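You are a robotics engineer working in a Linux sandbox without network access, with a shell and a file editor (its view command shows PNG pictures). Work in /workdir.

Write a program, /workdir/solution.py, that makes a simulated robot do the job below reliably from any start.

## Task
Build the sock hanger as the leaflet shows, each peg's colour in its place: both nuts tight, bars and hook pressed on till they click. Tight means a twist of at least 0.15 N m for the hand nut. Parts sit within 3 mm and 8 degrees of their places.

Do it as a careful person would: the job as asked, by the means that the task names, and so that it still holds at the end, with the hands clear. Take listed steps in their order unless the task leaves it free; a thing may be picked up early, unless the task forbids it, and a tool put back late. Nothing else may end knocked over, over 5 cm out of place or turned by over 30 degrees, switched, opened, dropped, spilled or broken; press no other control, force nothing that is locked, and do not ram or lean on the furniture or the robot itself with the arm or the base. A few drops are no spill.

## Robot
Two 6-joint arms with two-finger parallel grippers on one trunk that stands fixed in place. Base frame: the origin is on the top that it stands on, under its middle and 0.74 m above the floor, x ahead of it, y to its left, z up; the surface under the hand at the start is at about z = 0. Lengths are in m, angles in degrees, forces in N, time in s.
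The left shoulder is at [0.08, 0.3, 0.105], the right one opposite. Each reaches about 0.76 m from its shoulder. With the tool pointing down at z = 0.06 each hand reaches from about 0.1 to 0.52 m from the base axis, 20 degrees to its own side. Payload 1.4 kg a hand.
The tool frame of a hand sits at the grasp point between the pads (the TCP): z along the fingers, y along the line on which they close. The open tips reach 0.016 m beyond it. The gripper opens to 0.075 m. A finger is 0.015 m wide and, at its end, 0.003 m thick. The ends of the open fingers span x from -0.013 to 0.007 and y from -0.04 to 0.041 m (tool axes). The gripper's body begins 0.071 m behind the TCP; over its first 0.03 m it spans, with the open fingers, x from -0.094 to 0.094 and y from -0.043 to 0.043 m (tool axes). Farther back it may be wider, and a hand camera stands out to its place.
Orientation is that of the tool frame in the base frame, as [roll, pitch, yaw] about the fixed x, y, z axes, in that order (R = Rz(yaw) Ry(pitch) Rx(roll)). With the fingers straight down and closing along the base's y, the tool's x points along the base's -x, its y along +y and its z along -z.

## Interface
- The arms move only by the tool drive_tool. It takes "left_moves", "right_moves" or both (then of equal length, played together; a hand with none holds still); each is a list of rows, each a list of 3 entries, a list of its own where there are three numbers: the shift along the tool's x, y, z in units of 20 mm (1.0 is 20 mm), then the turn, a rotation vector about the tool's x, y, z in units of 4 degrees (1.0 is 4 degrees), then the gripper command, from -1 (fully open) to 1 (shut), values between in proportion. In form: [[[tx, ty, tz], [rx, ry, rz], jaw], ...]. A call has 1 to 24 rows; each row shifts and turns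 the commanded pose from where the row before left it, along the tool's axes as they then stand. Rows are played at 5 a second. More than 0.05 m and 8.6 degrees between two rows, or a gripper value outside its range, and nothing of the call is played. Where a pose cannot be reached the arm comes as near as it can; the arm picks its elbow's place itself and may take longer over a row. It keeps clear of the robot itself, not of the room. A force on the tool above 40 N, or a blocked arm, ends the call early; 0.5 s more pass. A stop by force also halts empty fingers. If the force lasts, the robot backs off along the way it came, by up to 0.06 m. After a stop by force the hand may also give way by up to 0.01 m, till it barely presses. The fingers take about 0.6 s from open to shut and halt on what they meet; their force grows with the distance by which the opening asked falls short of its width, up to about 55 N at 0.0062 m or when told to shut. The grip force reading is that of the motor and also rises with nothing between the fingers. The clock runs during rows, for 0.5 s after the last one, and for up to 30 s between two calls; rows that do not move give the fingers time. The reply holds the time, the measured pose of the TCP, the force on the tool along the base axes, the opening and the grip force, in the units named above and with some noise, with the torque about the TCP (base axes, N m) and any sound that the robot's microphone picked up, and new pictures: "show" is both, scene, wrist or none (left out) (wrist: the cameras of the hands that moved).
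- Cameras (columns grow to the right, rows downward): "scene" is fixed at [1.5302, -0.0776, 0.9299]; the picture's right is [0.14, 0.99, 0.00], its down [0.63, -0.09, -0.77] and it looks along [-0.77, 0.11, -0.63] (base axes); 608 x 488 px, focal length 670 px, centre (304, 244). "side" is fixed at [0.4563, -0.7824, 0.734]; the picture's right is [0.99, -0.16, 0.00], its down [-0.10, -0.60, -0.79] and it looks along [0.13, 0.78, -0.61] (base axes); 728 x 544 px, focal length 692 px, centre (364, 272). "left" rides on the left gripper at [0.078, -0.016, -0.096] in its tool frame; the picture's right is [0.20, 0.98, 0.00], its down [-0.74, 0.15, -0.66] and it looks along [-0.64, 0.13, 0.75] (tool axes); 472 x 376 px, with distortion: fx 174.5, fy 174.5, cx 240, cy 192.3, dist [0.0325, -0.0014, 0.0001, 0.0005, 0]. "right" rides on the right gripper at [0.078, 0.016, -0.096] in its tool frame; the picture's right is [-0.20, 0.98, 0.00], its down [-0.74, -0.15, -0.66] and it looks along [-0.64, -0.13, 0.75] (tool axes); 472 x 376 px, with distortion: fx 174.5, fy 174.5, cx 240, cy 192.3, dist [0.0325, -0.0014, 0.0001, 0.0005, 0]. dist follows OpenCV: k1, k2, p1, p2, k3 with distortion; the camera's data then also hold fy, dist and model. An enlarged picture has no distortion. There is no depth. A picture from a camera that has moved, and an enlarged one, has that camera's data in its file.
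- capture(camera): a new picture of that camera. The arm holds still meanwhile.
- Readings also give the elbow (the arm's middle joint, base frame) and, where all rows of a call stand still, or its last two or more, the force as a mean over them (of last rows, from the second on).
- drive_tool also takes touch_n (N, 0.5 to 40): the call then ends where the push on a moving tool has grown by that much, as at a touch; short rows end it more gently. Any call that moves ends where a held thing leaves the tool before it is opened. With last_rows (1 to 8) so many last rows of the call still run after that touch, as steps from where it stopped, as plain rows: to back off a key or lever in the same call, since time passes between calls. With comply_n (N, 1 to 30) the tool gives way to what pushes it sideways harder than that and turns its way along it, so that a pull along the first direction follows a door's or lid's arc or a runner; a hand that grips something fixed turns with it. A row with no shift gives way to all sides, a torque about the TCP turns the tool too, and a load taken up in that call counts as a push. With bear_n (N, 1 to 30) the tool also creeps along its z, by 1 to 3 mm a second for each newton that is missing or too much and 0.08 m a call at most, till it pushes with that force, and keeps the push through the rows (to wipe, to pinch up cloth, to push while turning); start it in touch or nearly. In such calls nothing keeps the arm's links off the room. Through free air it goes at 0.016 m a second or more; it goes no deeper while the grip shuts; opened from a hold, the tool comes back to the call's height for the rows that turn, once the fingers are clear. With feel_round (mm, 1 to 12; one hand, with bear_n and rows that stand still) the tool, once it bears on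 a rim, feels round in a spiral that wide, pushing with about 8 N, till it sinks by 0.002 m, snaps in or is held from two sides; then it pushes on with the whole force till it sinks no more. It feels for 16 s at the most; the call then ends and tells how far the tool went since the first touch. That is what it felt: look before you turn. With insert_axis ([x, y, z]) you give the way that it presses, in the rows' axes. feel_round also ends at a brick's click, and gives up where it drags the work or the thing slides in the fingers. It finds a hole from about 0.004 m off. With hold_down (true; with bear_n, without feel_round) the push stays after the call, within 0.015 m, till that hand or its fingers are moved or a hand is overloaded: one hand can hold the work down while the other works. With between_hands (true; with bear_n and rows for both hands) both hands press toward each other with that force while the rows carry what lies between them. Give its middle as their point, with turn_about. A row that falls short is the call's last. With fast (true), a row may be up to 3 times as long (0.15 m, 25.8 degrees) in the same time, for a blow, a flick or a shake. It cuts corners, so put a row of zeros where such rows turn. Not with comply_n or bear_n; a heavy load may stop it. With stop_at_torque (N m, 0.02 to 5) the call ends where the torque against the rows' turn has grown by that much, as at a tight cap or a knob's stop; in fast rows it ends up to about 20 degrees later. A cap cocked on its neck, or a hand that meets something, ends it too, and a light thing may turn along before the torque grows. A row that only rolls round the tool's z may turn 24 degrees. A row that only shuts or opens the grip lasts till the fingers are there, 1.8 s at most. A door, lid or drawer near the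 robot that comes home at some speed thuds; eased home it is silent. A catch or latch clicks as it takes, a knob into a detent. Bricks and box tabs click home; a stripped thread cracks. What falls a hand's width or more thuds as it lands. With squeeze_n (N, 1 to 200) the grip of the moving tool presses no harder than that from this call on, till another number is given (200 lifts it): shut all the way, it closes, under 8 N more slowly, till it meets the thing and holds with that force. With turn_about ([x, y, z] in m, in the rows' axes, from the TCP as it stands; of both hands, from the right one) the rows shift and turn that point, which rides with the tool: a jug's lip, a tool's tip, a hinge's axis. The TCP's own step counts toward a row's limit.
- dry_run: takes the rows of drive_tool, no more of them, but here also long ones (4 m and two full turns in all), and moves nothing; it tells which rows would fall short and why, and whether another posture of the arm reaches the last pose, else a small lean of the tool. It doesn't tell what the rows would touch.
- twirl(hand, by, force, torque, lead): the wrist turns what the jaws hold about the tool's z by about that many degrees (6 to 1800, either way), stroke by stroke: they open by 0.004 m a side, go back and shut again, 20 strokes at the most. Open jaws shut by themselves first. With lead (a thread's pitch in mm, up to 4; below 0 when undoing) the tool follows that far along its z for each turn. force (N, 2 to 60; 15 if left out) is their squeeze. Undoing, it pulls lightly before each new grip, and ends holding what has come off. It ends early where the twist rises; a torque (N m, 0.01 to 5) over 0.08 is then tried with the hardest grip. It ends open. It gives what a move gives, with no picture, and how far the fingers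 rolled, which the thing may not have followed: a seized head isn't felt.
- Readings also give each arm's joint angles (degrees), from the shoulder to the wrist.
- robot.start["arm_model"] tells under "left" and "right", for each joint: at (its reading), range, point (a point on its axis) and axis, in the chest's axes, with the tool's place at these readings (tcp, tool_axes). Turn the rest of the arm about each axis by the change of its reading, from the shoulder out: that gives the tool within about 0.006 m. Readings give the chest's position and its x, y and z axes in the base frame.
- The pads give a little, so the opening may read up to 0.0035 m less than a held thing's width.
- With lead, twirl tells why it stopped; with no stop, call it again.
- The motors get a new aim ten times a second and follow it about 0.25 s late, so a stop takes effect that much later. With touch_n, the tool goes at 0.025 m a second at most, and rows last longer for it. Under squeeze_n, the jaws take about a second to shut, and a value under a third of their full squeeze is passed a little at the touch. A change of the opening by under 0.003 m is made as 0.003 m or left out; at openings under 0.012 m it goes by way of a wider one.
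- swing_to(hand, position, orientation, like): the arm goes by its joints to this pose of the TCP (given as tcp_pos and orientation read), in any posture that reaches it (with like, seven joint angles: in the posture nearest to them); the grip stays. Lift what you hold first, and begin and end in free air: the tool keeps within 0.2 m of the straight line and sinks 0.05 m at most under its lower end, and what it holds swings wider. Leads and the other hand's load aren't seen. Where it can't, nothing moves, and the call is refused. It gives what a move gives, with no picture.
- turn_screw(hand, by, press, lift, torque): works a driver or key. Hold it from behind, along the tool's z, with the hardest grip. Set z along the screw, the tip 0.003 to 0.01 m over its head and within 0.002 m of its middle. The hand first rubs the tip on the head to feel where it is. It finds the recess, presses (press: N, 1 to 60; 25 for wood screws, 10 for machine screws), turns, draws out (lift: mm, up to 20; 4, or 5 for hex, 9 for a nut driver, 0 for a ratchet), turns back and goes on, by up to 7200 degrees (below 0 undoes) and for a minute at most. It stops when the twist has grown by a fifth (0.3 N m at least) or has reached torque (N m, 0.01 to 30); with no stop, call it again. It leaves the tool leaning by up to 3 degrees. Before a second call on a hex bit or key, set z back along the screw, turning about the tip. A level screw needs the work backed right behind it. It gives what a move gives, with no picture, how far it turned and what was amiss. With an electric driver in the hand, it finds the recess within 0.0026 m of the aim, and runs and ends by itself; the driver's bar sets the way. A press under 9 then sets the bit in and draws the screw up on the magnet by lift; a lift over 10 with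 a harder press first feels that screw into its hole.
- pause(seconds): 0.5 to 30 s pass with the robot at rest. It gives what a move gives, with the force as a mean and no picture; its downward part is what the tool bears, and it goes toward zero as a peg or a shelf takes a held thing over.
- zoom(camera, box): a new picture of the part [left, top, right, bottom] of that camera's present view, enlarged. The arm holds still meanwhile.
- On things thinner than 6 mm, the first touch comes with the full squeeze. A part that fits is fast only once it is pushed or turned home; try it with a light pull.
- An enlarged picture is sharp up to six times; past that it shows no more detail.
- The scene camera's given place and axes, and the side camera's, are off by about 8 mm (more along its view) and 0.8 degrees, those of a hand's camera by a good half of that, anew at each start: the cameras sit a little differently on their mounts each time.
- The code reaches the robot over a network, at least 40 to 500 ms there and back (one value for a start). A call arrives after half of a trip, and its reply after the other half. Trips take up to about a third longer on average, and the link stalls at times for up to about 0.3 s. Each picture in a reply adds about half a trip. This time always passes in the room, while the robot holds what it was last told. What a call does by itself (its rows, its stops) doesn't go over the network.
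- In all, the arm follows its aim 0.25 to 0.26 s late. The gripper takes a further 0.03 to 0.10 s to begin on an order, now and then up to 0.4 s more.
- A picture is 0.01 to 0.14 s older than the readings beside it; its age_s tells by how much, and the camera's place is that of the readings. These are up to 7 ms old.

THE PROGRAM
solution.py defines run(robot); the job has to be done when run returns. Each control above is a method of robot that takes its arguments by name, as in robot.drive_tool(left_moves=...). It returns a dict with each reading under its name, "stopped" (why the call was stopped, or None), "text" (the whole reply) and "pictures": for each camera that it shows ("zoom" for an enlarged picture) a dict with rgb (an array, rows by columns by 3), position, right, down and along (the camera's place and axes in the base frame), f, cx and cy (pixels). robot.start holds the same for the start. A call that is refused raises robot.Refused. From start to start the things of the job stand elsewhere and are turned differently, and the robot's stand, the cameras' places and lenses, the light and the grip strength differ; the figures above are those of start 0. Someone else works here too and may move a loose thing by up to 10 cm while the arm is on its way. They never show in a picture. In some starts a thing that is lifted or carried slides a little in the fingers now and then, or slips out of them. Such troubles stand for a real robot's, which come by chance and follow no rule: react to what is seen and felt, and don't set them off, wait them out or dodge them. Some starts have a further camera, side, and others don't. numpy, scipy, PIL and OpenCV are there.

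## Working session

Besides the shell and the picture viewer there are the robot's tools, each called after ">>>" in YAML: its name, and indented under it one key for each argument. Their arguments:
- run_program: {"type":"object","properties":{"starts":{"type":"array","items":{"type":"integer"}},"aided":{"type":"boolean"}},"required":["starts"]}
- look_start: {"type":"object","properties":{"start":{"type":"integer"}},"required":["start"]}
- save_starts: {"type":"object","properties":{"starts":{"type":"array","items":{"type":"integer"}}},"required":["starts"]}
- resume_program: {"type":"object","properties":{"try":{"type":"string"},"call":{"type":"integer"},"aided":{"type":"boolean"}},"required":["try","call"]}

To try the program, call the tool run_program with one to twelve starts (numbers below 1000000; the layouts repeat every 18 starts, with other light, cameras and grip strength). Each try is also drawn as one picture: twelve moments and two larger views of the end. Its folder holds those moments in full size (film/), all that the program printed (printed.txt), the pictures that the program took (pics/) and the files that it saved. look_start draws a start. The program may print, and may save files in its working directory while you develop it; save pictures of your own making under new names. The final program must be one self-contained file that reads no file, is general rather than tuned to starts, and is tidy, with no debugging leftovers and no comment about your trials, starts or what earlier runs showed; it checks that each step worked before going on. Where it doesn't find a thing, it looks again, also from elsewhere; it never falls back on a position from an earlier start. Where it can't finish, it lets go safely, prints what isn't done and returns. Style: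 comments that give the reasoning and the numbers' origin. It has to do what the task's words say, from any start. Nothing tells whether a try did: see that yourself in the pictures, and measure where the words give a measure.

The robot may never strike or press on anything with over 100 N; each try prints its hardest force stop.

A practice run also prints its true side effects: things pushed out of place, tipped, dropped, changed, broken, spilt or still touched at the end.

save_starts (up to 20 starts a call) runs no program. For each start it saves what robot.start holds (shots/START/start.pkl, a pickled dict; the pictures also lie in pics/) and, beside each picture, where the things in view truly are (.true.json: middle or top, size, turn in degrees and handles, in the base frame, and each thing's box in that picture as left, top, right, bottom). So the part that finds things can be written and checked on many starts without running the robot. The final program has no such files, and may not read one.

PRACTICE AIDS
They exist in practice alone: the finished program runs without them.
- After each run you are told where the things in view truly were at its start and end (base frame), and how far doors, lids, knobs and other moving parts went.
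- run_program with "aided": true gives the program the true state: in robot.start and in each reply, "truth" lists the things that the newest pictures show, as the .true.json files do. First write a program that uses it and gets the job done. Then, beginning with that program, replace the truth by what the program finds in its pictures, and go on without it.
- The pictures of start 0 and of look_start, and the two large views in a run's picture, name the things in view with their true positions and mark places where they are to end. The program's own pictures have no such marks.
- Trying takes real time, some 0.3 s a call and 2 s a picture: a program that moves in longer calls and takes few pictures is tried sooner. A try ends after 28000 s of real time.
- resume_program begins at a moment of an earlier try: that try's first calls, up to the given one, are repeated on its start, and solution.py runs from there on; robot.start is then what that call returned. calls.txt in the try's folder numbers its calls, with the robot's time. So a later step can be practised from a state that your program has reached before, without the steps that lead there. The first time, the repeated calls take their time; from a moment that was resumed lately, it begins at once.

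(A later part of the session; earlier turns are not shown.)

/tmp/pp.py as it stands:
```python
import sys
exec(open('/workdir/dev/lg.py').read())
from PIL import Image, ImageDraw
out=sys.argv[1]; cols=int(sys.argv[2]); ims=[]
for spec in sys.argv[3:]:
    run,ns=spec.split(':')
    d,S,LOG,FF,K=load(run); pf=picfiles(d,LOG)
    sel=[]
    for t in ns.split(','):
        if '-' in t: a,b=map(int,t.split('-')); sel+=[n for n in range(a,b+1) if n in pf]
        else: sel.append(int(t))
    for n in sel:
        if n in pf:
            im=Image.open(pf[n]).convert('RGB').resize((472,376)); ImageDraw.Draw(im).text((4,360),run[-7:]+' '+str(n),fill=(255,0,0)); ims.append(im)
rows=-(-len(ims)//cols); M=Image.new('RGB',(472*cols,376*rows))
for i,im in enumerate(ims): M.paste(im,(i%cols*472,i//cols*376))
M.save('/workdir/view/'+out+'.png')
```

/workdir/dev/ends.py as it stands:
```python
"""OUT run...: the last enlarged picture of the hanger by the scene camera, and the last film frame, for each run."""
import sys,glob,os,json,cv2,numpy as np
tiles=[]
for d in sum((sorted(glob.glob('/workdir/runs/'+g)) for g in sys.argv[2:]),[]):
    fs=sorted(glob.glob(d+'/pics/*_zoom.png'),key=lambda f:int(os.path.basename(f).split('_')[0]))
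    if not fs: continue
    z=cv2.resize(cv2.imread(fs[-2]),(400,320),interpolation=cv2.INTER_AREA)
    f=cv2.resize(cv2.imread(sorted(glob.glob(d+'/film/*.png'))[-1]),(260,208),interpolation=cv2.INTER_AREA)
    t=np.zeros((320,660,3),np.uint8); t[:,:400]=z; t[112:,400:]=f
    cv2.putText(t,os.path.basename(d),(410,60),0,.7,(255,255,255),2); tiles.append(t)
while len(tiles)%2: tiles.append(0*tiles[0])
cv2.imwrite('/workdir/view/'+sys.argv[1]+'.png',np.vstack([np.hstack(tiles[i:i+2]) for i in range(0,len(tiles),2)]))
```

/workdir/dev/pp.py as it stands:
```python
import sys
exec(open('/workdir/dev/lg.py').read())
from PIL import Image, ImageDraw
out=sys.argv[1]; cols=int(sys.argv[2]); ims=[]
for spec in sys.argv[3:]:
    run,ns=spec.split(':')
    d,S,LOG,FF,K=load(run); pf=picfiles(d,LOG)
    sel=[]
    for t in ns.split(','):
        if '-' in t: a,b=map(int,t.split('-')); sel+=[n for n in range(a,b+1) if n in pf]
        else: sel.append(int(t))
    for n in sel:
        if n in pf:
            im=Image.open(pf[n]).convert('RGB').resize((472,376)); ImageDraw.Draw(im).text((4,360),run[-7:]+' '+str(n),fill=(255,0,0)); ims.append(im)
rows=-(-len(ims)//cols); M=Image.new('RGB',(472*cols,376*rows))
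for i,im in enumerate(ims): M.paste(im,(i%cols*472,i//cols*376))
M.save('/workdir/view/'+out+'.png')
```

>>> run_program:
  starts: [28,593456,123,124,125,126,127,128,129,130,131,132]

```text
start 28: the program ran to its end; ended at 1591 s after 1195 calls; force stops 0; side effects: none; picture: runs/061_start28/film.png
truly, at the start (base frame, m): hanging peg middle [0.387, 0.187, 0.055], turned 135.0 degrees; hanging peg middle [0.29, 0.089, 0.055], turned 135.0 degrees; hanging peg middle [0.324, 0.185, 0.055], turned 135.0 degrees; hanging peg middle [0.42, 0.219, 0.055], turned 135.0 degrees; hanging peg middle [0.322, 0.122, 0.055], turned 135.0 degrees; hanging peg middle [0.356, 0.218, 0.055], turned 135.0 degrees; hanging peg middle [0.259, 0.12, 0.055], turned 135.0 degrees; hanging peg middle [0.355, 0.154, 0.055], turned 135.0 degrees; hanging peg middle [0.389, 0.25, 0.055], turned 135.0 degrees; hanging peg middle [0.291, 0.153, 0.055], turned 135.0 degrees; hanger post middle [0.318, 0.269, 0.038], turned -135.0 degrees; cross bar middle [0.761, -0.252, 0.027], turned 135.0 degrees; cross bar middle [0.732, -0.223, 0.027], turned 135.0 degrees; cross bar middle [0.703, -0.194, 0.027], turned 135.0 degrees; cross bar middle [0.674, -0.165, 0.027], turned 135.0 degrees; hand nut middle [0.608, 0.042, 0.019], turned 135.0 degrees
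truly, at the end (base frame, m): hanging peg middle [0.478, 0.146, 0.081], turned 135.0 degrees; hanging peg middle [0.549, -0.161, 0.081], turned 134.0 degrees; hanging peg middle [0.668, -0.048, 0.081], turned 134.0 degrees; hanging peg middle [0.361, 0.03, 0.081], turned 135.0 degrees; hanging peg middle [0.4, -0.009, 0.081], turned 135.0 degrees; hanging peg middle [0.628, -0.008, 0.081], turned 134.0 degrees; hanging peg middle [0.512, -0.123, 0.081], turned 135.0 degrees; hanging peg middle [0.517, 0.106, 0.081], turned 134.0 degrees; hanging peg middle [0.395, 0.113, 0.067], turned 135.0 degrees; hanging peg middle [0.634, -0.129, 0.067], turned 135.0 degrees; hanger post middle [0.514, -0.009, 0.117], turned 135.0 degrees; cross bar middle [0.609, -0.105, 0.095], turned 134.0 degrees; cross bar middle [0.57, -0.065, 0.095], turned 135.0 degrees; cross bar middle [0.458, 0.049, 0.095], turned 134.0 degrees; cross bar middle [0.419, 0.088, 0.095], turned 135.0 degrees; hand nut middle [0.541, -0.035, 0.106], turned 126.0 degrees
[1195 1591s] cpu 2

start 593456: the program ran to its end; ended at 1749 s after 1307 calls; force stops 1, the hardest at 40 N; side effects: none; picture: runs/061_start593456/film.png
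truly, at the start (base frame, m): hanging peg middle [0.388, 0.186, 0.055], turned 135.0 degrees; hanging peg middle [0.29, 0.089, 0.055], turned 135.0 degrees; hanging peg middle [0.324, 0.185, 0.055], turned 135.0 degrees; hanging peg middle [0.42, 0.219, 0.055], turned 135.0 degrees; hanging peg middle [0.323, 0.121, 0.055], turned 135.0 degrees; hanging peg middle [0.357, 0.217, 0.055], turned 135.0 degrees; hanging peg middle [0.259, 0.12, 0.055], turned 135.0 degrees; hanging peg middle [0.355, 0.154, 0.055], turned 135.0 degrees; hanging peg middle [0.389, 0.25, 0.055], turned 135.0 degrees; hanging peg middle [0.292, 0.152, 0.055], turned 135.0 degrees; hanger post middle [0.318, 0.269, 0.038], turned -135.0 degrees; cross bar middle [0.761, -0.252, 0.027], turned 135.0 degrees; cross bar middle [0.732, -0.223, 0.027], turned 135.0 degrees; cross bar middle [0.703, -0.194, 0.027], turned 135.0 degrees; cross bar middle [0.674, -0.165, 0.027], turned 135.0 degrees; hand nut middle [0.608, 0.042, 0.019], turned 135.0 degrees
truly, at the end (base frame, m): hanging peg middle [0.469, 0.138, 0.081], turned 135.0 degrees; hanging peg middle [0.547, -0.168, 0.081], turned 135.0 degrees; hanging peg middle [0.662, -0.051, 0.081], turned 135.0 degrees; hanging peg middle [0.355, 0.021, 0.081], turned 136.0 degrees; hanging peg middle [0.509, 0.099, 0.081], turned 135.0 degrees; hanging peg middle [0.623, -0.013, 0.081], turned 135.0 degrees; hanging peg middle [0.508, -0.129, 0.081], turned 135.0 degrees; hanging peg middle [0.394, -0.017, 0.081], turned 135.0 degrees; hanging peg middle [0.387, 0.104, 0.067], turned 136.0 degrees; hanging peg middle [0.63, -0.134, 0.067], turned 136.0 degrees; hanger post middle [0.508, -0.014, 0.117], turned 136.0 degrees; cross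 bar middle [0.605, -0.109, 0.095], turned 135.0 degrees; cross bar middle [0.565, -0.071, 0.095], turned 135.0 degrees; cross bar middle [0.451, 0.041, 0.095], turned 135.0 degrees; cross bar middle [0.412, 0.08, 0.095], turned 136.0 degrees; hand nut middle [0.481, 0.012, 0.106], turned 106.0 degrees
Trying again, as no free way for the left arm.
Trying again, as the jaws did not close on the red peg.
Trying again, as the red peg is not seen in the hand.
Trying again, as the red peg is not seen in the hand.
Trying again, as the red peg is not seen in the hand.
Trying again, as the red peg is not seen in the hand.
Trying again, as the red peg sticks in its slot.
[1307 1749s] cpu 1

start 123: the program ran to its end; ended at 1699 s after 1130 calls; force stops 0; side effects: none; picture: runs/061_start123/film.png
truly, at the start (base frame, m): hanging peg middle [0.387, 0.187, 0.055], turned 135.0 degrees; hanging peg middle [0.29, 0.089, 0.055], turned 135.0 degrees; hanging peg middle [0.324, 0.185, 0.055], turned 135.0 degrees; hanging peg middle [0.42, 0.219, 0.055], turned 135.0 degrees; hanging peg middle [0.322, 0.122, 0.055], turned 135.0 degrees; hanging peg middle [0.356, 0.218, 0.055], turned 135.0 degrees; hanging peg middle [0.259, 0.12, 0.055], turned 135.0 degrees; hanging peg middle [0.355, 0.154, 0.055], turned 135.0 degrees; hanging peg middle [0.389, 0.25, 0.055], turned 135.0 degrees; hanging peg middle [0.291, 0.153, 0.055], turned 135.0 degrees; hanger post middle [0.318, 0.269, 0.038], turned -135.0 degrees; cross bar middle [0.761, -0.252, 0.027], turned 135.0 degrees; cross bar middle [0.732, -0.223, 0.027], turned 135.0 degrees; cross bar middle [0.703, -0.194, 0.027], turned 135.0 degrees; cross bar middle [0.674, -0.165, 0.027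], turned 135.0 degrees; hand nut middle [0.608, 0.042, 0.019], turned 135.0 degrees
truly, at the end (base frame, m): hanging peg middle [0.477, 0.144, 0.081], turned 135.0 degrees; hanging peg middle [0.547, -0.165, 0.081], turned 135.0 degrees; hanging peg middle [0.665, -0.051, 0.081], turned 134.0 degrees; hanging peg middle [0.361, 0.029, 0.081], turned 135.0 degrees; hanging peg middle [0.509, -0.125, 0.081], turned 134.0 degrees; hanging peg middle [0.397, -0.009, 0.081], turned 134.0 degrees; hanging peg middle [0.627, -0.012, 0.081], turned 134.0 degrees; hanging peg middle [0.517, 0.103, 0.081], turned 133.0 degrees; hanging peg middle [0.395, 0.112, 0.067], turned 134.0 degrees; hanging peg middle [0.631, -0.133, 0.067], turned 134.0 degrees; hanger post middle [0.512, -0.012, 0.117], turned -46.0 degrees; cross bar middle [0.606, -0.108, 0.095], turned 134.0 degrees; cross bar middle [0.568, -0.068, 0.095], turned 134.0 degrees; cross bar middle [0.457, 0.047, 0.095], turned 133.0 degrees; cross bar middle [0.419, 0.086, 0.095], turned 135.0 degrees; hand nut middle [0.539, -0.038, 0.106], turned 73.0 degrees
Trying again, as the jaws did not close on the bar.
[1130 1697s] cpu 1

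start 124: the program ran to its end; ended at 1511 s after 1130 calls; force stops 0; side effects: none; picture: runs/061_start124/film.png
truly, at the start (base frame, m): hanging peg middle [0.387, 0.187, 0.055], turned 135.0 degrees; hanging peg middle [0.29, 0.089, 0.055], turned 135.0 degrees; hanging peg middle [0.324, 0.185, 0.055], turned 135.0 degrees; hanging peg middle [0.42, 0.219, 0.055], turned 135.0 degrees; hanging peg middle [0.322, 0.122, 0.055], turned 135.0 degrees; hanging peg middle [0.356, 0.218, 0.055], turned 135.0 degrees; hanging peg middle [0.259, 0.12, 0.055], turned 135.0 degrees; hanging peg middle [0.355, 0.154, 0.055], turned 135.0 degrees; hanging peg middle [0.389, 0.25, 0.055], turned 135.0 degrees; hanging peg middle [0.291, 0.153, 0.055], turned 135.0 degrees; hanger post middle [0.318, 0.269, 0.038], turned -135.0 degrees; cross bar middle [0.761, -0.252, 0.027], turned 135.0 degrees; cross bar middle [0.732, -0.223, 0.027], turned 135.0 degrees; cross bar middle [0.703, -0.194, 0.027], turned 135.0 degrees; cross bar middle [0.674, -0.165, 0.027], turned 135.0 degrees; hand nut middle [0.608, 0.042, 0.019], turned 135.0 degrees
truly, at the end (base frame, m): hanging peg middle [0.477, 0.146, 0.081], turned 135.0 degrees; hanging peg middle [0.549, -0.161, 0.081], turned 134.0 degrees; hanging peg middle [0.666, -0.047, 0.081], turned 134.0 degrees; hanging peg middle [0.36, 0.032, 0.081], turned 134.0 degrees; hanging peg middle [0.51, -0.123, 0.081], turned 134.0 degrees; hanging peg middle [0.398, -0.008, 0.081], turned 134.0 degrees; hanging peg middle [0.627, -0.007, 0.081], turned 134.0 degrees; hanging peg middle [0.516, 0.106, 0.081], turned 134.0 degrees; hanging peg middle [0.394, 0.114, 0.067], turned 135.0 degrees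; hanging peg middle [0.632, -0.129, 0.067], turned 135.0 degrees; hanger post middle [0.512, -0.007, 0.117], turned 135.0 degrees; cross bar middle [0.607, -0.104, 0.095], turned 134.0 degrees; cross bar middle [0.569, -0.065, 0.095], turned 134.0 degrees; cross bar middle [0.457, 0.05, 0.095], turned 134.0 degrees; cross bar middle [0.418, 0.089, 0.095], turned 134.0 degrees; hand nut middle [0.539, -0.035, 0.106], turned 108.0 degrees
[1130 1510s] cpu 2

start 125: the program ran to its end; ended at 1797 s after 1081 calls; force stops 0; side effects: none; picture: runs/061_start125/film.png
truly, at the start (base frame, m): hanging peg middle [0.387, 0.187, 0.055], turned 135.0 degrees; hanging peg middle [0.29, 0.089, 0.055], turned 135.0 degrees; hanging peg middle [0.324, 0.185, 0.055], turned 135.0 degrees; hanging peg middle [0.42, 0.219, 0.055], turned 135.0 degrees; hanging peg middle [0.322, 0.122, 0.055], turned 135.0 degrees; hanging peg middle [0.356, 0.218, 0.055], turned 135.0 degrees; hanging peg middle [0.259, 0.12, 0.055], turned 135.0 degrees; hanging peg middle [0.355, 0.154, 0.055], turned 135.0 degrees; hanging peg middle [0.389, 0.25, 0.055], turned 135.0 degrees; hanging peg middle [0.291, 0.153, 0.055], turned 135.0 degrees; hanger post middle [0.318, 0.269, 0.038], turned -135.0 degrees; cross bar middle [0.761, -0.252, 0.027], turned 135.0 degrees; cross bar middle [0.732, -0.223, 0.027], turned 135.0 degrees; cross bar middle [0.703, -0.194, 0.027], turned 135.0 degrees; cross bar middle [0.674, -0.165, 0.027], turned 135.0 degrees; hand nut middle [0.608, 0.042, 0.019], turned 135.0 degrees
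truly, at the end (base frame, m): hanging peg middle [0.478, 0.144, 0.081], turned 134.0 degrees; hanging peg middle [0.546, -0.165, 0.081], turned 134.0 degrees; hanging peg middle [0.665, -0.052, 0.081], turned 133.0 degrees; hanging peg middle [0.36, 0.029, 0.081], turned 134.0 degrees; hanging peg middle [0.508, -0.126, 0.081], turned 133.0 degrees; hanging peg middle [0.397, -0.01, 0.081], turned 133.0 degrees; hanging peg middle [0.627, -0.012, 0.081], turned 134.0 degrees; hanging peg middle [0.516, 0.103, 0.081], turned 134.0 degrees; hanging peg middle [0.394, 0.111, 0.067], turned 133.0 degrees; hanging peg middle [0.63, -0.134, 0.067], turned 133.0 degrees; hanger post middle [0.511, -0.011, 0.117], turned 134.0 degrees; cross bar middle [0.605, -0.109, 0.095], turned 134.0 degrees; cross bar middle [0.567, -0.069, 0.095], turned 133.0 degrees; cross bar middle [0.457, 0.047, 0.095], turned 133.0 degrees; cross bar middle [0.419, 0.087, 0.095], turned 134.0 degrees; hand nut middle [0.538, -0.038, 0.106], turned 76.0 degrees
[1081 1794s] cpu 2

start 126: the program ran to its end; ended at 1747 s after 1069 calls; force stops 0; side effects: none; picture: runs/061_start126/film.png
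truly, at the start (base frame, m): hanging peg middle [0.387, 0.187, 0.055], turned 135.0 degrees; hanging peg middle [0.29, 0.089, 0.055], turned 135.0 degrees; hanging peg middle [0.324, 0.185, 0.055], turned 135.0 degrees; hanging peg middle [0.42, 0.219, 0.055], turned 135.0 degrees; hanging peg middle [0.322, 0.122, 0.055], turned 135.0 degrees; hanging peg middle [0.356, 0.218, 0.055], turned 135.0 degrees; hanging peg middle [0.259, 0.12, 0.055], turned 135.0 degrees; hanging peg middle [0.355, 0.154, 0.055], turned 135.0 degrees; hanging peg middle [0.389, 0.25, 0.055], turned 135.0 degrees; hanging peg middle [0.291, 0.153, 0.055], turned 135.0 degrees; hanger post middle [0.318, 0.269, 0.038], turned -135.0 degrees; cross bar middle [0.761, -0.252, 0.027], turned 135.0 degrees; cross bar middle [0.732, -0.223, 0.027], turned 135.0 degrees; cross bar middle [0.703, -0.194, 0.027], turned 135.0 degrees; cross bar middle [0.674, -0.165, 0.027], turned 135.0 degrees; hand nut middle [0.608, 0.042, 0.019], turned 135.0 degrees
truly, at the end (base frame, m): hanging peg middle [0.479, 0.144, 0.081], turned 134.0 degrees; hanging peg middle [0.549, -0.164, 0.081], turned 134.0 degrees; hanging peg middle [0.666, -0.049, 0.081], turned 134.0 degrees; hanging peg middle [0.361, 0.029, 0.081], turned 134.0 degrees; hanging peg middle [0.518, 0.104, 0.081], turned 134.0 degrees; hanging peg middle [0.629, -0.011, 0.081], turned 133.0 degrees; hanging peg middle [0.51, -0.124, 0.081], turned 133.0 degrees; hanging peg middle [0.399, -0.01, 0.081], turned 134.0 degrees; hanging peg middle [0.396, 0.112, 0.067], turned 134.0 degrees; hanging peg middle [0.632, -0.132, 0.067], turned 134.0 degrees; hanger post middle [0.514, -0.01, 0.117], turned -45.0 degrees; cross bar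 middle [0.608, -0.107, 0.095], turned 134.0 degrees; cross bar middle [0.569, -0.067, 0.095], turned 133.0 degrees; cross bar middle [0.458, 0.047, 0.095], turned 134.0 degrees; cross bar middle [0.42, 0.087, 0.095], turned 134.0 degrees; hand nut middle [0.487, 0.017, 0.106], turned 114.0 degrees
Trying again, as the blue peg slipped from the fingers.
[1069 1746s] cpu 1

start 127: the program ran to its end; ended at 1575 s after 1125 calls; force stops 0; side effects: none; picture: runs/061_start127/film.png
truly, at the start (base frame, m): hanging peg middle [0.387, 0.187, 0.055], turned 135.0 degrees; hanging peg middle [0.29, 0.089, 0.055], turned 135.0 degrees; hanging peg middle [0.324, 0.185, 0.055], turned 135.0 degrees; hanging peg middle [0.42, 0.219, 0.055], turned 135.0 degrees; hanging peg middle [0.322, 0.122, 0.055], turned 135.0 degrees; hanging peg middle [0.356, 0.218, 0.055], turned 135.0 degrees; hanging peg middle [0.259, 0.12, 0.055], turned 135.0 degrees; hanging peg middle [0.355, 0.154, 0.055], turned 135.0 degrees; hanging peg middle [0.389, 0.25, 0.055], turned 135.0 degrees; hanging peg middle [0.291, 0.153, 0.055], turned 135.0 degrees; hanger post middle [0.318, 0.269, 0.038], turned -135.0 degrees; cross bar middle [0.761, -0.252, 0.027], turned 135.0 degrees; cross bar middle [0.732, -0.223, 0.027], turned 135.0 degrees; cross bar middle [0.703, -0.194, 0.027], turned 135.0 degrees; cross bar middle [0.674, -0.165, 0.027], turned 135.0 degrees; hand nut middle [0.608, 0.042, 0.019], turned 135.0 degrees
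truly, at the end (base frame, m): hanging peg middle [0.479, 0.146, 0.081], turned 135.0 degrees; hanging peg middle [0.551, -0.163, 0.081], turned 135.0 degrees; hanging peg middle [0.668, -0.047, 0.081], turned 134.0 degrees; hanging peg middle [0.363, 0.03, 0.081], turned 135.0 degrees; hanging peg middle [0.4, -0.009, 0.081], turned 135.0 degrees; hanging peg middle [0.629, -0.008, 0.081], turned 134.0 degrees; hanging peg middle [0.512, -0.123, 0.081], turned 134.0 degrees; hanging peg middle [0.518, 0.106, 0.081], turned 135.0 degrees; hanging peg middle [0.396, 0.113, 0.067], turned 134.0 degrees; hanging peg middle [0.633, -0.13, 0.067], turned 134.0 degrees; hanger post middle [0.515, -0.007, 0.117], turned 134.0 degrees; cross bar middle [0.609, -0.105, 0.095], turned 135.0 degrees; cross bar middle [0.571, -0.066, 0.095], turned 135.0 degrees; cross bar middle [0.459, 0.049, 0.095], turned 134.0 degrees; cross bar middle [0.42, 0.088, 0.095], turned 135.0 degrees; hand nut middle [0.488, 0.019, 0.106], turned 128.0 degrees
Trying again, as the bar slipped from the fingers.
Trying again, as the yellow peg is not where it was left.
[1125 1574s] cpu 1

start 128: the program ran to its end; ended at 1526 s after 997 calls; force stops 0; side effects: none; picture: runs/061_start128/film.png
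truly, at the start (base frame, m): hanging peg middle [0.387, 0.187, 0.055], turned 135.0 degrees; hanging peg middle [0.29, 0.089, 0.055], turned 135.0 degrees; hanging peg middle [0.324, 0.185, 0.055], turned 135.0 degrees; hanging peg middle [0.42, 0.219, 0.055], turned 135.0 degrees; hanging peg middle [0.322, 0.122, 0.055], turned 135.0 degrees; hanging peg middle [0.356, 0.218, 0.055], turned 135.0 degrees; hanging peg middle [0.259, 0.12, 0.055], turned 135.0 degrees; hanging peg middle [0.355, 0.154, 0.055], turned 135.0 degrees; hanging peg middle [0.389, 0.25, 0.055], turned 135.0 degrees; hanging peg middle [0.291, 0.153, 0.055], turned 135.0 degrees; hanger post middle [0.318, 0.269, 0.038], turned -135.0 degrees; cross bar middle [0.761, -0.252, 0.027], turned 135.0 degrees; cross bar middle [0.732, -0.223, 0.027], turned 135.0 degrees; cross bar middle [0.703, -0.194, 0.027], turned 135.0 degrees; cross bar middle [0.674, -0.165, 0.027], turned 135.0 degrees; hand nut middle [0.608, 0.042, 0.019], turned 135.0 degrees
truly, at the end (base frame, m): hanging peg middle [0.477, 0.145, 0.081], turned 134.0 degrees; hanging peg middle [0.547, -0.164, 0.081], turned 134.0 degrees; hanging peg middle [0.665, -0.05, 0.081], turned 135.0 degrees; hanging peg middle [0.359, 0.03, 0.081], turned 134.0 degrees; hanging peg middle [0.509, -0.125, 0.081], turned 135.0 degrees; hanging peg middle [0.397, -0.009, 0.081], turned 135.0 degrees; hanging peg middle [0.626, -0.01, 0.081], turned 134.0 degrees; hanging peg middle [0.515, 0.105, 0.081], turned 134.0 degrees; hanging peg middle [0.394, 0.112, 0.067], turned 134.0 degrees; hanging peg middle [0.63, -0.132, 0.067], turned 134.0 degrees; hanger post middle [0.512, -0.01, 0.117], turned 135.0 degrees; cross bar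 middle [0.606, -0.106, 0.095], turned 134.0 degrees; cross bar middle [0.568, -0.067, 0.095], turned 134.0 degrees; cross bar middle [0.456, 0.048, 0.095], turned 134.0 degrees; cross bar middle [0.418, 0.087, 0.095], turned 134.0 degrees; hand nut middle [0.485, 0.018, 0.106], turned 128.0 degrees
[997 1524s] cpu 2

start 129: the simulator could not run this start; take another

start 130: the program ran to its end; ended at 1842 s after 1062 calls; force stops 0; side effects: none; picture: runs/061_start130/film.png
truly, at the start (base frame, m): hanging peg middle [0.387, 0.187, 0.055], turned 135.0 degrees; hanging peg middle [0.29, 0.089, 0.055], turned 135.0 degrees; hanging peg middle [0.324, 0.185, 0.055], turned 135.0 degrees; hanging peg middle [0.42, 0.219, 0.055], turned 135.0 degrees; hanging peg middle [0.322, 0.122, 0.055], turned 135.0 degrees; hanging peg middle [0.356, 0.218, 0.055], turned 135.0 degrees; hanging peg middle [0.259, 0.12, 0.055], turned 135.0 degrees; hanging peg middle [0.355, 0.154, 0.055], turned 135.0 degrees; hanging peg middle [0.389, 0.25, 0.055], turned 135.0 degrees; hanging peg middle [0.291, 0.153, 0.055], turned 135.0 degrees; hanger post middle [0.318, 0.269, 0.038], turned -135.0 degrees; cross bar middle [0.761, -0.252, 0.027], turned 135.0 degrees; cross bar middle [0.732, -0.223, 0.027], turned 135.0 degrees; cross bar middle [0.703, -0.194, 0.027], turned 135.0 degrees; cross bar middle [0.674, -0.165, 0.027], turned 135.0 degrees; hand nut middle [0.608, 0.042, 0.019], turned 135.0 degrees
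truly, at the end (base frame, m): hanging peg middle [0.48, 0.146, 0.081], turned 134.0 degrees; hanging peg middle [0.546, -0.162, 0.081], turned 132.0 degrees; hanging peg middle [0.666, -0.05, 0.081], turned 134.0 degrees; hanging peg middle [0.361, 0.032, 0.081], turned 135.0 degrees; hanging peg middle [0.399, -0.007, 0.081], turned 134.0 degrees; hanging peg middle [0.628, -0.011, 0.081], turned 133.0 degrees; hanging peg middle [0.508, -0.123, 0.081], turned 134.0 degrees; hanging peg middle [0.518, 0.106, 0.081], turned 133.0 degrees; hanging peg middle [0.396, 0.115, 0.067], turned 133.0 degrees; hanging peg middle [0.63, -0.132, 0.067], turned 134.0 degrees; hanger post middle [0.513, -0.009, 0.117], turned 134.0 degrees; cross bar middle [0.606, -0.107, 0.095], turned 133.0 degrees; cross bar middle [0.568, -0.067, 0.095], turned 133.0 degrees; cross bar middle [0.458, 0.049, 0.095], turned 133.0 degrees; cross bar middle [0.42, 0.089, 0.095], turned 134.0 degrees; hand nut middle [0.487, 0.019, 0.106], turned 121.0 degrees
[1062 1839s] cpu 1

start 131: the program ran to its end; ended at 1922 s after 1101 calls; force stops 0; side effects: none; picture: runs/061_start131/film.png
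truly, at the start (base frame, m): hanging peg middle [0.387, 0.187, 0.055], turned 135.0 degrees; hanging peg middle [0.29, 0.089, 0.055], turned 135.0 degrees; hanging peg middle [0.324, 0.185, 0.055], turned 135.0 degrees; hanging peg middle [0.42, 0.219, 0.055], turned 135.0 degrees; hanging peg middle [0.322, 0.122, 0.055], turned 135.0 degrees; hanging peg middle [0.356, 0.218, 0.055], turned 135.0 degrees; hanging peg middle [0.259, 0.12, 0.055], turned 135.0 degrees; hanging peg middle [0.355, 0.154, 0.055], turned 135.0 degrees; hanging peg middle [0.389, 0.25, 0.055], turned 135.0 degrees; hanging peg middle [0.291, 0.153, 0.055], turned 135.0 degrees; hanger post middle [0.318, 0.269, 0.038], turned -135.0 degrees; cross bar middle [0.761, -0.252, 0.027], turned 135.0 degrees; cross bar middle [0.732, -0.223, 0.027], turned 135.0 degrees; cross bar middle [0.703, -0.194, 0.027], turned 135.0 degrees; cross bar middle [0.674, -0.165, 0.027], turned 135.0 degrees; hand nut middle [0.608, 0.042, 0.019], turned 135.0 degrees
truly, at the end (base frame, m): hanging peg middle [0.359, 0.031, 0.081], turned 134.0 degrees; hanging peg middle [0.549, -0.161, 0.081], turned 134.0 degrees; hanging peg middle [0.666, -0.046, 0.081], turned 134.0 degrees; hanging peg middle [0.477, 0.146, 0.081], turned 134.0 degrees; hanging peg middle [0.511, -0.122, 0.081], turned 135.0 degrees; hanging peg middle [0.398, -0.008, 0.081], turned 135.0 degrees; hanging peg middle [0.627, -0.007, 0.081], turned 135.0 degrees; hanging peg middle [0.516, 0.107, 0.081], turned 134.0 degrees; hanging peg middle [0.394, 0.114, 0.067], turned 135.0 degrees; hanging peg middle [0.632, -0.128, 0.067], turned 134.0 degrees; hanger post middle [0.513, -0.007, 0.117], turned 135.0 degrees; cross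 bar middle [0.607, -0.104, 0.095], turned 134.0 degrees; cross bar middle [0.569, -0.064, 0.095], turned 135.0 degrees; cross bar middle [0.457, 0.05, 0.095], turned 134.0 degrees; cross bar middle [0.418, 0.089, 0.095], turned 134.0 degrees; hand nut middle [0.486, 0.02, 0.106], turned 126.0 degrees
Trying again, as the bar slipped from the fingers.
Trying again, as the yellow peg slipped from the fingers.
[1101 1918s] cpu 2

start 132: the program ran to its end; ended at 1766 s after 1099 calls; force stops 1, the hardest at 40 N; side effects: none; picture: runs/061_start132/film.png
truly, at the start (base frame, m): hanging peg middle [0.387, 0.187, 0.055], turned 135.0 degrees; hanging peg middle [0.29, 0.089, 0.055], turned 135.0 degrees; hanging peg middle [0.324, 0.185, 0.055], turned 135.0 degrees; hanging peg middle [0.42, 0.219, 0.055], turned 135.0 degrees; hanging peg middle [0.322, 0.122, 0.055], turned 135.0 degrees; hanging peg middle [0.356, 0.218, 0.055], turned 135.0 degrees; hanging peg middle [0.259, 0.12, 0.055], turned 135.0 degrees; hanging peg middle [0.355, 0.154, 0.055], turned 135.0 degrees; hanging peg middle [0.389, 0.25, 0.055], turned 135.0 degrees; hanging peg middle [0.291, 0.153, 0.055], turned 135.0 degrees; hanger post middle [0.318, 0.269, 0.038], turned -135.0 degrees; cross bar middle [0.761, -0.252, 0.027], turned 135.0 degrees; cross bar middle [0.732, -0.223, 0.027], turned 135.0 degrees; cross bar middle [0.703, -0.194, 0.027], turned 135.0 degrees; cross bar middle [0.674, -0.165, 0.027], turned 135.0 degrees; hand nut middle [0.608, 0.042, 0.019], turned 135.0 degrees
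truly, at the end (base frame, m): hanging peg middle [0.477, 0.143, 0.081], turned 134.0 degrees; hanging peg middle [0.546, -0.165, 0.081], turned 134.0 degrees; hanging peg middle [0.665, -0.052, 0.081], turned 133.0 degrees; hanging peg middle [0.36, 0.028, 0.081], turned 135.0 degrees; hanging peg middle [0.516, 0.102, 0.081], turned 134.0 degrees; hanging peg middle [0.627, -0.013, 0.081], turned 134.0 degrees; hanging peg middle [0.509, -0.126, 0.081], turned 134.0 degrees; hanging peg middle [0.397, -0.011, 0.081], turned 133.0 degrees; hanging peg middle [0.394, 0.11, 0.067], turned 134.0 degrees; hanging peg middle [0.631, -0.134, 0.067], turned 134.0 degrees; hanger post middle [0.512, -0.012, 0.117], turned -46.0 degrees; cross bar middle [0.606, -0.109, 0.095], turned 134.0 degrees; cross bar middle [0.568, -0.07, 0.095], turned 134.0 degrees; cross bar middle [0.456, 0.045, 0.095], turned 133.0 degrees; cross bar middle [0.418, 0.085, 0.095], turned 134.0 degrees; hand nut middle [0.485, 0.015, 0.106], turned 99.0 degrees
Trying again, as the nut is not where it was left.
[1099 1764s] cpu 1
```

```bash
cd /workdir; python3 dev/ends.py m107 '061_*'; grep -n "STOPPED.*limit\|TROUBLE\|noroute" runs/061_start{132,593456,123,127,131,126}/trace.txt | sed 's/runs.061_start//; s/.trace.txt//' | cut -c1-170
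```

```text
132:364:[374 512s] STOPPED drive_tool stopped in row 1 (right hand): the force on the tool passed its limit at 40 N (the readings are from after the stop); the commanded 
132:367:[378 514s] TROUBLE the nut is not where it was left
593456:186:[50 82s] noroute [-85.8   27.3   60.56  29.79 -53.22   7.31] {'own': 27.7, 'trunk22': 21.3}
593456:187:[50 82s] noroute [ 89.9  -34.47 108.27  58.38  64.53  70.4 ] {'foot23': 21.6}
593456:191:[56 120s] TROUBLE no free way for the left arm
593456:426:[330 414s] STOPPED swing_to stopped (right hand): the force on the tool passed its limit at 40 N (the readings are from after the stop); the commanded pose is 
593456:760:[973 1328s] TROUBLE the jaws did not close on the red peg
593456:897:[1010 1382s] TROUBLE the red peg is not seen in the hand
593456:925:[1058 1425s] TROUBLE the red peg is not seen in the hand
593456:948:[1099 1462s] TROUBLE the red peg is not seen in the hand
593456:971:[1139 1498s] TROUBLE the red peg is not seen in the hand
593456:997:[1165 1528s] TROUBLE the red peg sticks in its slot
123:270:[222 288s] TROUBLE the jaws did not close on the bar
127:192:[111 178s] TROUBLE the bar slipped from the fingers
127:712:[942 1342s] TROUBLE the yellow peg is not where it was left
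131:233:[165 285s] TROUBLE the bar slipped from the fingers
131:687:[911 1620s] TROUBLE the yellow peg slipped from the fingers
126:555:[788 1347s] TROUBLE the blue peg slipped from the fingers
```

View /workdir/view/m107.png

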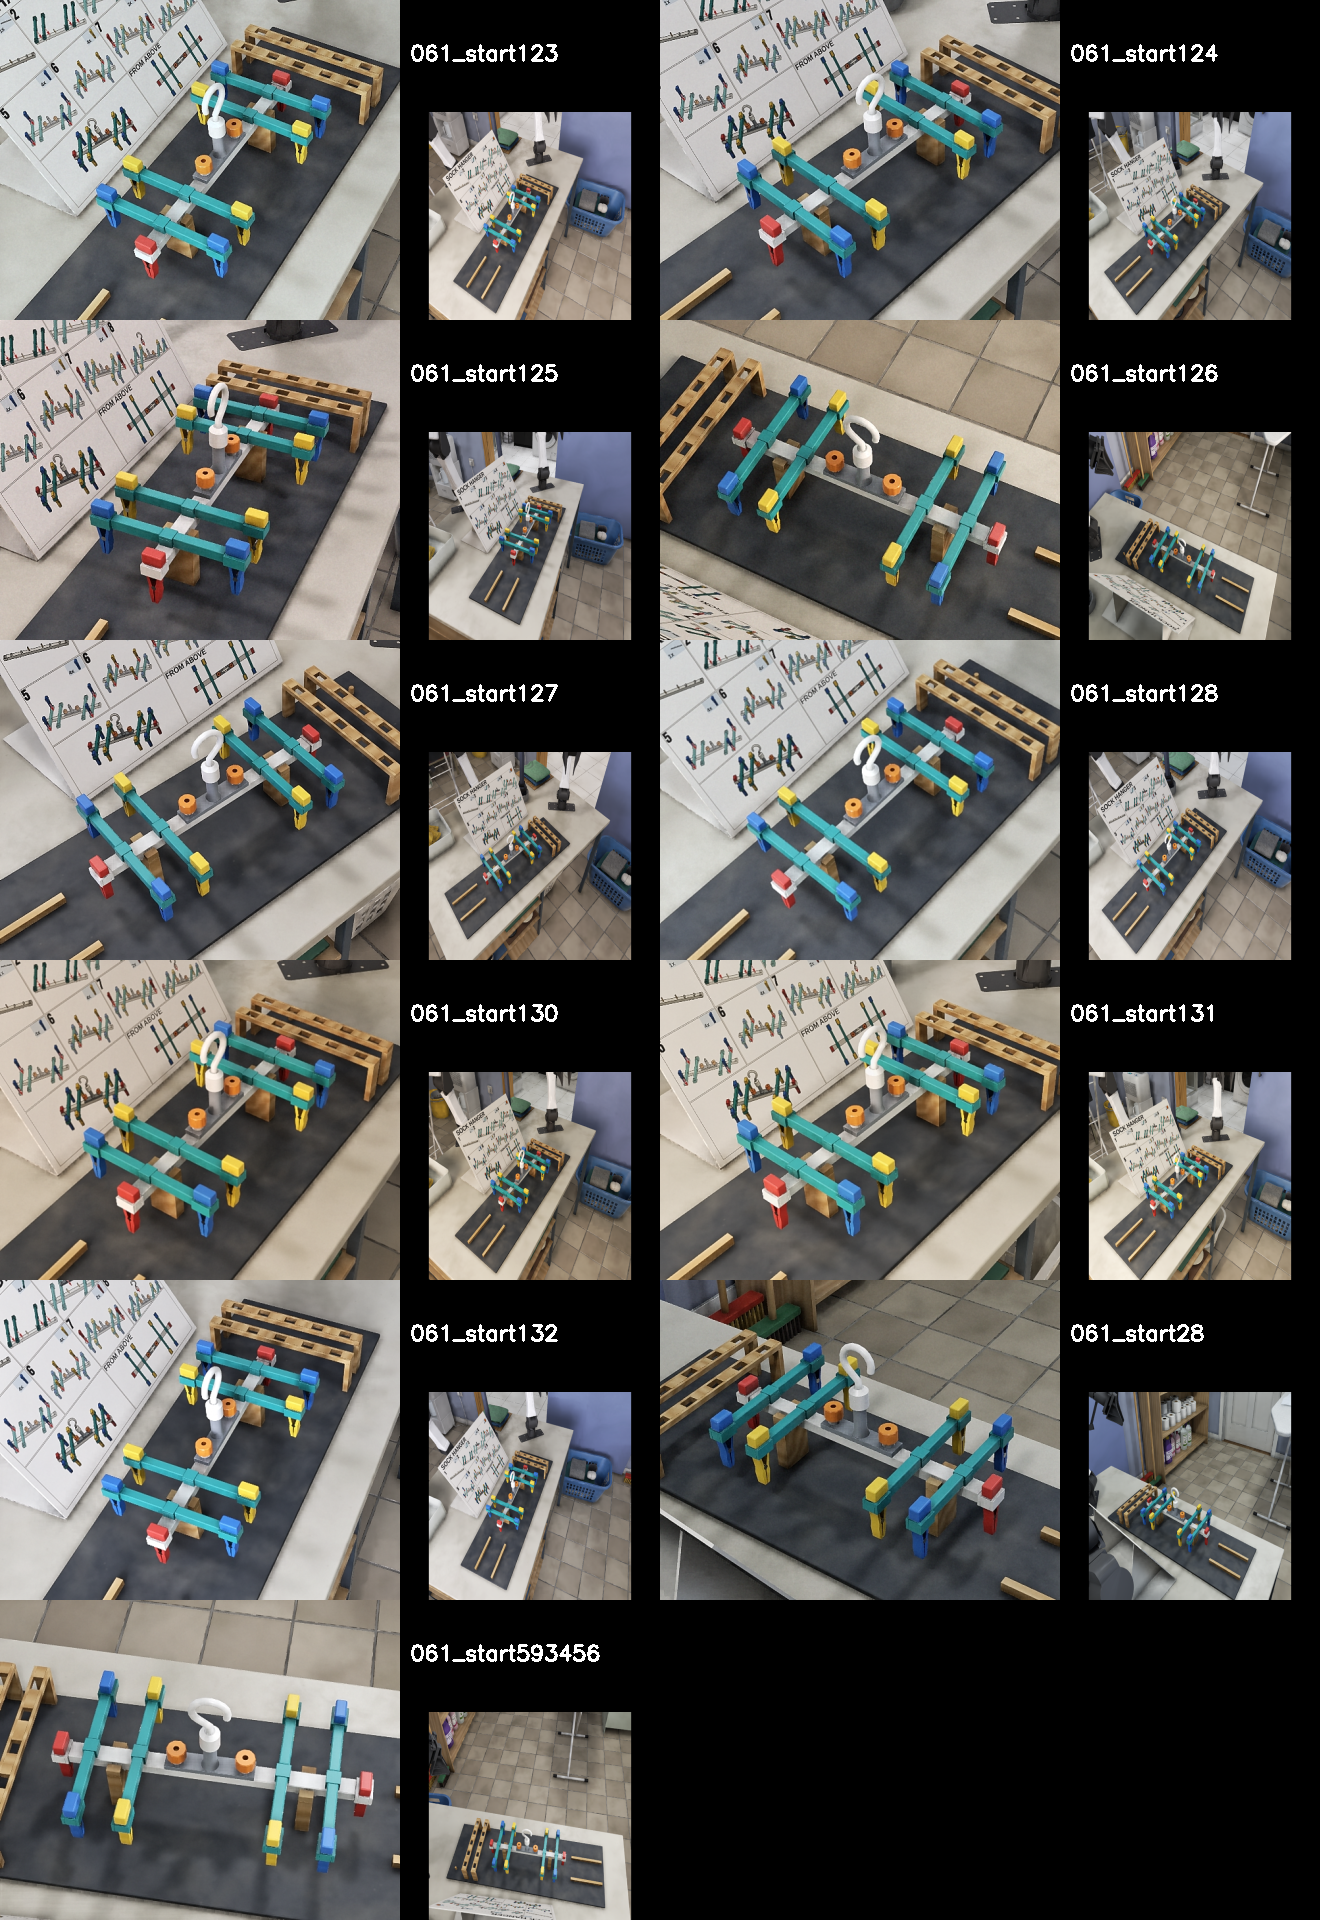

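```bash
cd /workdir && sed -n 352,368p runs/061_start132/trace.txt | cut -c1-200; awk '{n=substr($1,2)+0} n>=378&&n<=420' runs/061_start132/trace.txt | grep -v " fit " | cut -c1-180 | head -24; echo ====; sed -n 262,272p runs/061_start123/trace.txt | cut -c1-200;  echo ====; sed -n 752,761p runs/061_start593456/trace.txt | cut -c1-200; sed -n 888,898p runs/061_start593456/trace.txt | cut -c1-220; python3 dev/pp.py m108 4 061_start132:366-378
```

```text
[355 482s] cpu 5
[355 482s] plan nut 2.5 383 [('right', [47.0, -190.0, 0.0], (44, 100), 115), ('right', [37.0, -1.0, 105.0], (44, 80), 56)]
[359 494s] fit 191 0.71/661 right:2.0,0.4 cam:2.0,0.0 nut:4.7,0.2(0.69/64) cpu0.2
[361 497s] fit 192 0.68/370 right:0.5,0.2 cpu0.2
[361 497s]   grip [-1.44  0.56  0.77]
[367 506s] fit 193 0.86/1136 right:0.7,0.2 cam:0.6,0.0 nut:1.0,1.1(0.85/89) spine:0.5,0.9(0.92/249) cpu0.4
[370 508s] fit 194 0.88/1125 right:1.1,0.1 cam:0.5,0.0 nut:0.3,0.2(0.83/90) spine:0.2,0.1(0.90/242) cpu0.2
[370 508s]   over [-1.47  1.37  8.18] aside [0. 0.] roll 0.9 crook 56
[371 510s]   read [ 0.55  0.48 -7.47]
[373 510s] fit 195 0.87/958 right:0.3,0.2 cam:1.0,0.0 nut:0.2,0.2(0.86/90) spine:0.3,0.1(0.95/218) cpu0.3
[373 510s]   peck 7 seen [ 0.27  0.08 -6.78] [-0.15  0.18  0.35] base [-0.15 -0.   -0.29  0.04  0.08 -0.02]
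[373 510s]   down [ 0.3   0.42  9.54 -0.01 -0.04  0.18] [1.2 1.4 2.4]
[374 512s] STOPPED drive_tool stopped in row 1 (right hand): the force on the tool passed its limit at 40 N (the readings are from after the stop); the commanded pose is now the measured one
[378 514s] fit 196 0.59/1192 right:2.5,0.1 cam:3.3,0.0 nut:8.6,0.1(0.18/55) spine:2.2,6.4(0.61/217) cpu0.3
[378 514s] nut [ 0.23 -0.21 -8.58  0.04  0.13  0.03] spine [ 0.21 -1.72  1.99  7.3   0.01  0.01]
[378 514s] TROUBLE the nut is not where it was left
[382 518s] fit 197 0.77/1616 tray:1.7,0.1(0.98/759) cpu0.4
[378 514s] nut [ 0.23 -0.21 -8.58  0.04  0.13  0.03] spine [ 0.21 -1.72  1.99  7.3   0.01  0.01]
[378 514s] TROUBLE the nut is not where it was left
[382 518s] tray [ 0.56 -1.59  0.   -0.   -0.01 -0.08]
[384 518s] strays []
[386 518s] locate nut 0.96 [  36.21   -5.37  104.16  -13.39    3.83 -167.17]
[389 530s] locate nut 1.15 [  38.13   -3.03  100.83    1.94   11.83 -159.48]
[391 535s] nut [38.46  0.34 13.  ] 1332
[395 542s]   turn 15 51 0.0205 None ['stopped', 'stops so far']
[399 551s]   turn 15 50 0.0198 None ['stopped', 'stops so far']
[403 559s]   turn 15 50 0.0198 None ['stopped', 'stops so far']
[407 568s]   turn 15 51 0.0205 None ['stopped', 'stops so far']
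[411 576s]   turn 15 50 0.0208 None ['stopped', 'stops so far']
[414 580s] nut [38.67  0.48 10.96] 1080
[416 585s]   turn 15 50 0.0211 None ['stopped', 'stops so far']
[420 593s]   turn 15 50 0.0215 None ['stopped', 'stops so far']
====
[209 272s]   peck 10 seen [-0.09  0.39 -8.31] [-0.07  0.09  0.2 ] base [-0.28 -0.08 -0.41 -0.25  0.13 -0.08]
[209 272s]   down [-0.1  -0.3   1.45  0.1  -0.   -0.05] [-2.6 -1.9  1.4]
[213 275s] fit 179 0.93/890 right:0.7,0.3 cam:0.7,0.0 bar:1.4,1.3(0.96/192) spine:0.4,0.1(0.88/345) cpu0.2
[213 275s] bar [ 0.22 -0.26  1.38  0.26 -1.27 -0.  ] spine [ 0.45  0.34  0.33  0.34  0.04 -0.01]
[213 275s] plan bar 6.7 26 [('right', [347.0, 0.0, 20.0], (50, 90), 37), ('right', [135.0, 0.0, 91.0], (50, 90), 77)]
[216 280s] fit 180 0.94/689 right:1.7,0.1 cam:1.0,0.0 bar:0.7,0.3(0.97/198) cpu0.1
[219 283s] fit 181 0.67/163 right:1.2,0.4 cpu0.1
[220 285s]   grip [ 0.8  -0.43 -0.07]
[222 288s] TROUBLE the jaws did not close on the bar
[226 291s] fit 182 0.92/1888 tray:0.1,0.0(0.90/904) cpu0.6
[226 291s] tray [ 0.13 -0.05 -0.    0.    0.   -0.01]
====
[965 1320s] fit 370 0.84/851 right:0.6,0.2 cam:1.8,0.0 yellow:0.5,1.6(0.70/70) spine:1.2,0.2(0.97/105) cpu0.5
[965 1320s] yellow [-0.3  -0.34  0.13  0.35  1.34 -0.78] spine [-1.43 -1.23  0.92  1.55 -0.21 -0.16]
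[965 1320s] checkpoint yellow
[965 1320s] cpu 19
[965 1320s] plan red 3.3 65 [('right', [-272.0, -46.0, 76.0], (59, 90), 87), ('right', [169.0, -2.0, 94.0], (61, 90), 51)]
[968 1324s] fit 371 0.81/837 right:0.8,0.1 cam:2.7,0.1 red:0.7,0.6(0.59/34) cpu0.3
[970 1325s] fit 372 0.73/403 right:0.4,0.2 cpu0.2
[972 1327s]   grip [-0.68 -0.08 -0.18]
[973 1328s] TROUBLE the jaws did not close on the red peg
[976 1330s] fit 373 0.95/880 tray:0.6,0.1(0.99/421) cpu0.2
[993 1369s]   lift 0.018 [-0.51 -0.53 18.71] [-0.25 -0.25  0.07] [ 0.   0.  -2.7]
[994 1370s]   lift 0.036 [-0.99 -0.75 35.2 ] [-0.35 -0.14  0.05] [ 1.1 -1.1 -1.9]
[999 1377s] fit 494 0.75/438 right:2.3,0.8 cam:0.7,0.0 red:2.2,2.6(0.92/79) spine:1.4,0.6(0.56/45) cpu0.3
[1002 1378s] fit 495 0.72/521 right:1.5,0.3 cam:0.4,0.0 red:2.1,1.1(0.90/72) spine:0.6,0.1(0.77/44) cpu0.2
[1002 1378s]   over [-0.52  1.44 -3.62] aside [0. 0.] roll 1.1 crook 42
[1003 1379s]   read [ -0.13  -1.32 -13.14]
[1005 1379s] fit 496 0.67/377 BAD[0.79, 0.41] right:0.8,0.2 cam:0.8,0.0 red:0.8,0.2(0.94/49) spine:0.6,0.4(0.78/46) cpu0.3
[1007 1379s] fit 497 0.64/381 BAD[0.75, 0.4] right:0.8,0.2 cam:0.6,0.0 red:2.0,1.1(0.85/53) spine:0.5,0.4(0.81/47) cpu0.3
[1010 1382s] fit 498 0.66/381 BAD[0.78, 0.4] x5 right:0.9,0.2 cam:0.5,0.0 red:1.3,0.4(0.92/50) spine:0.6,0.4(0.79/48) cpu1.2
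[1010 1382s] TROUBLE the red peg is not seen in the hand
[1015 1390s] fit 499 0.82/807 right:1.4,0.1 cam:3.5,0.0 red:0.3,0.5(0.91/88) cpu0.3
```

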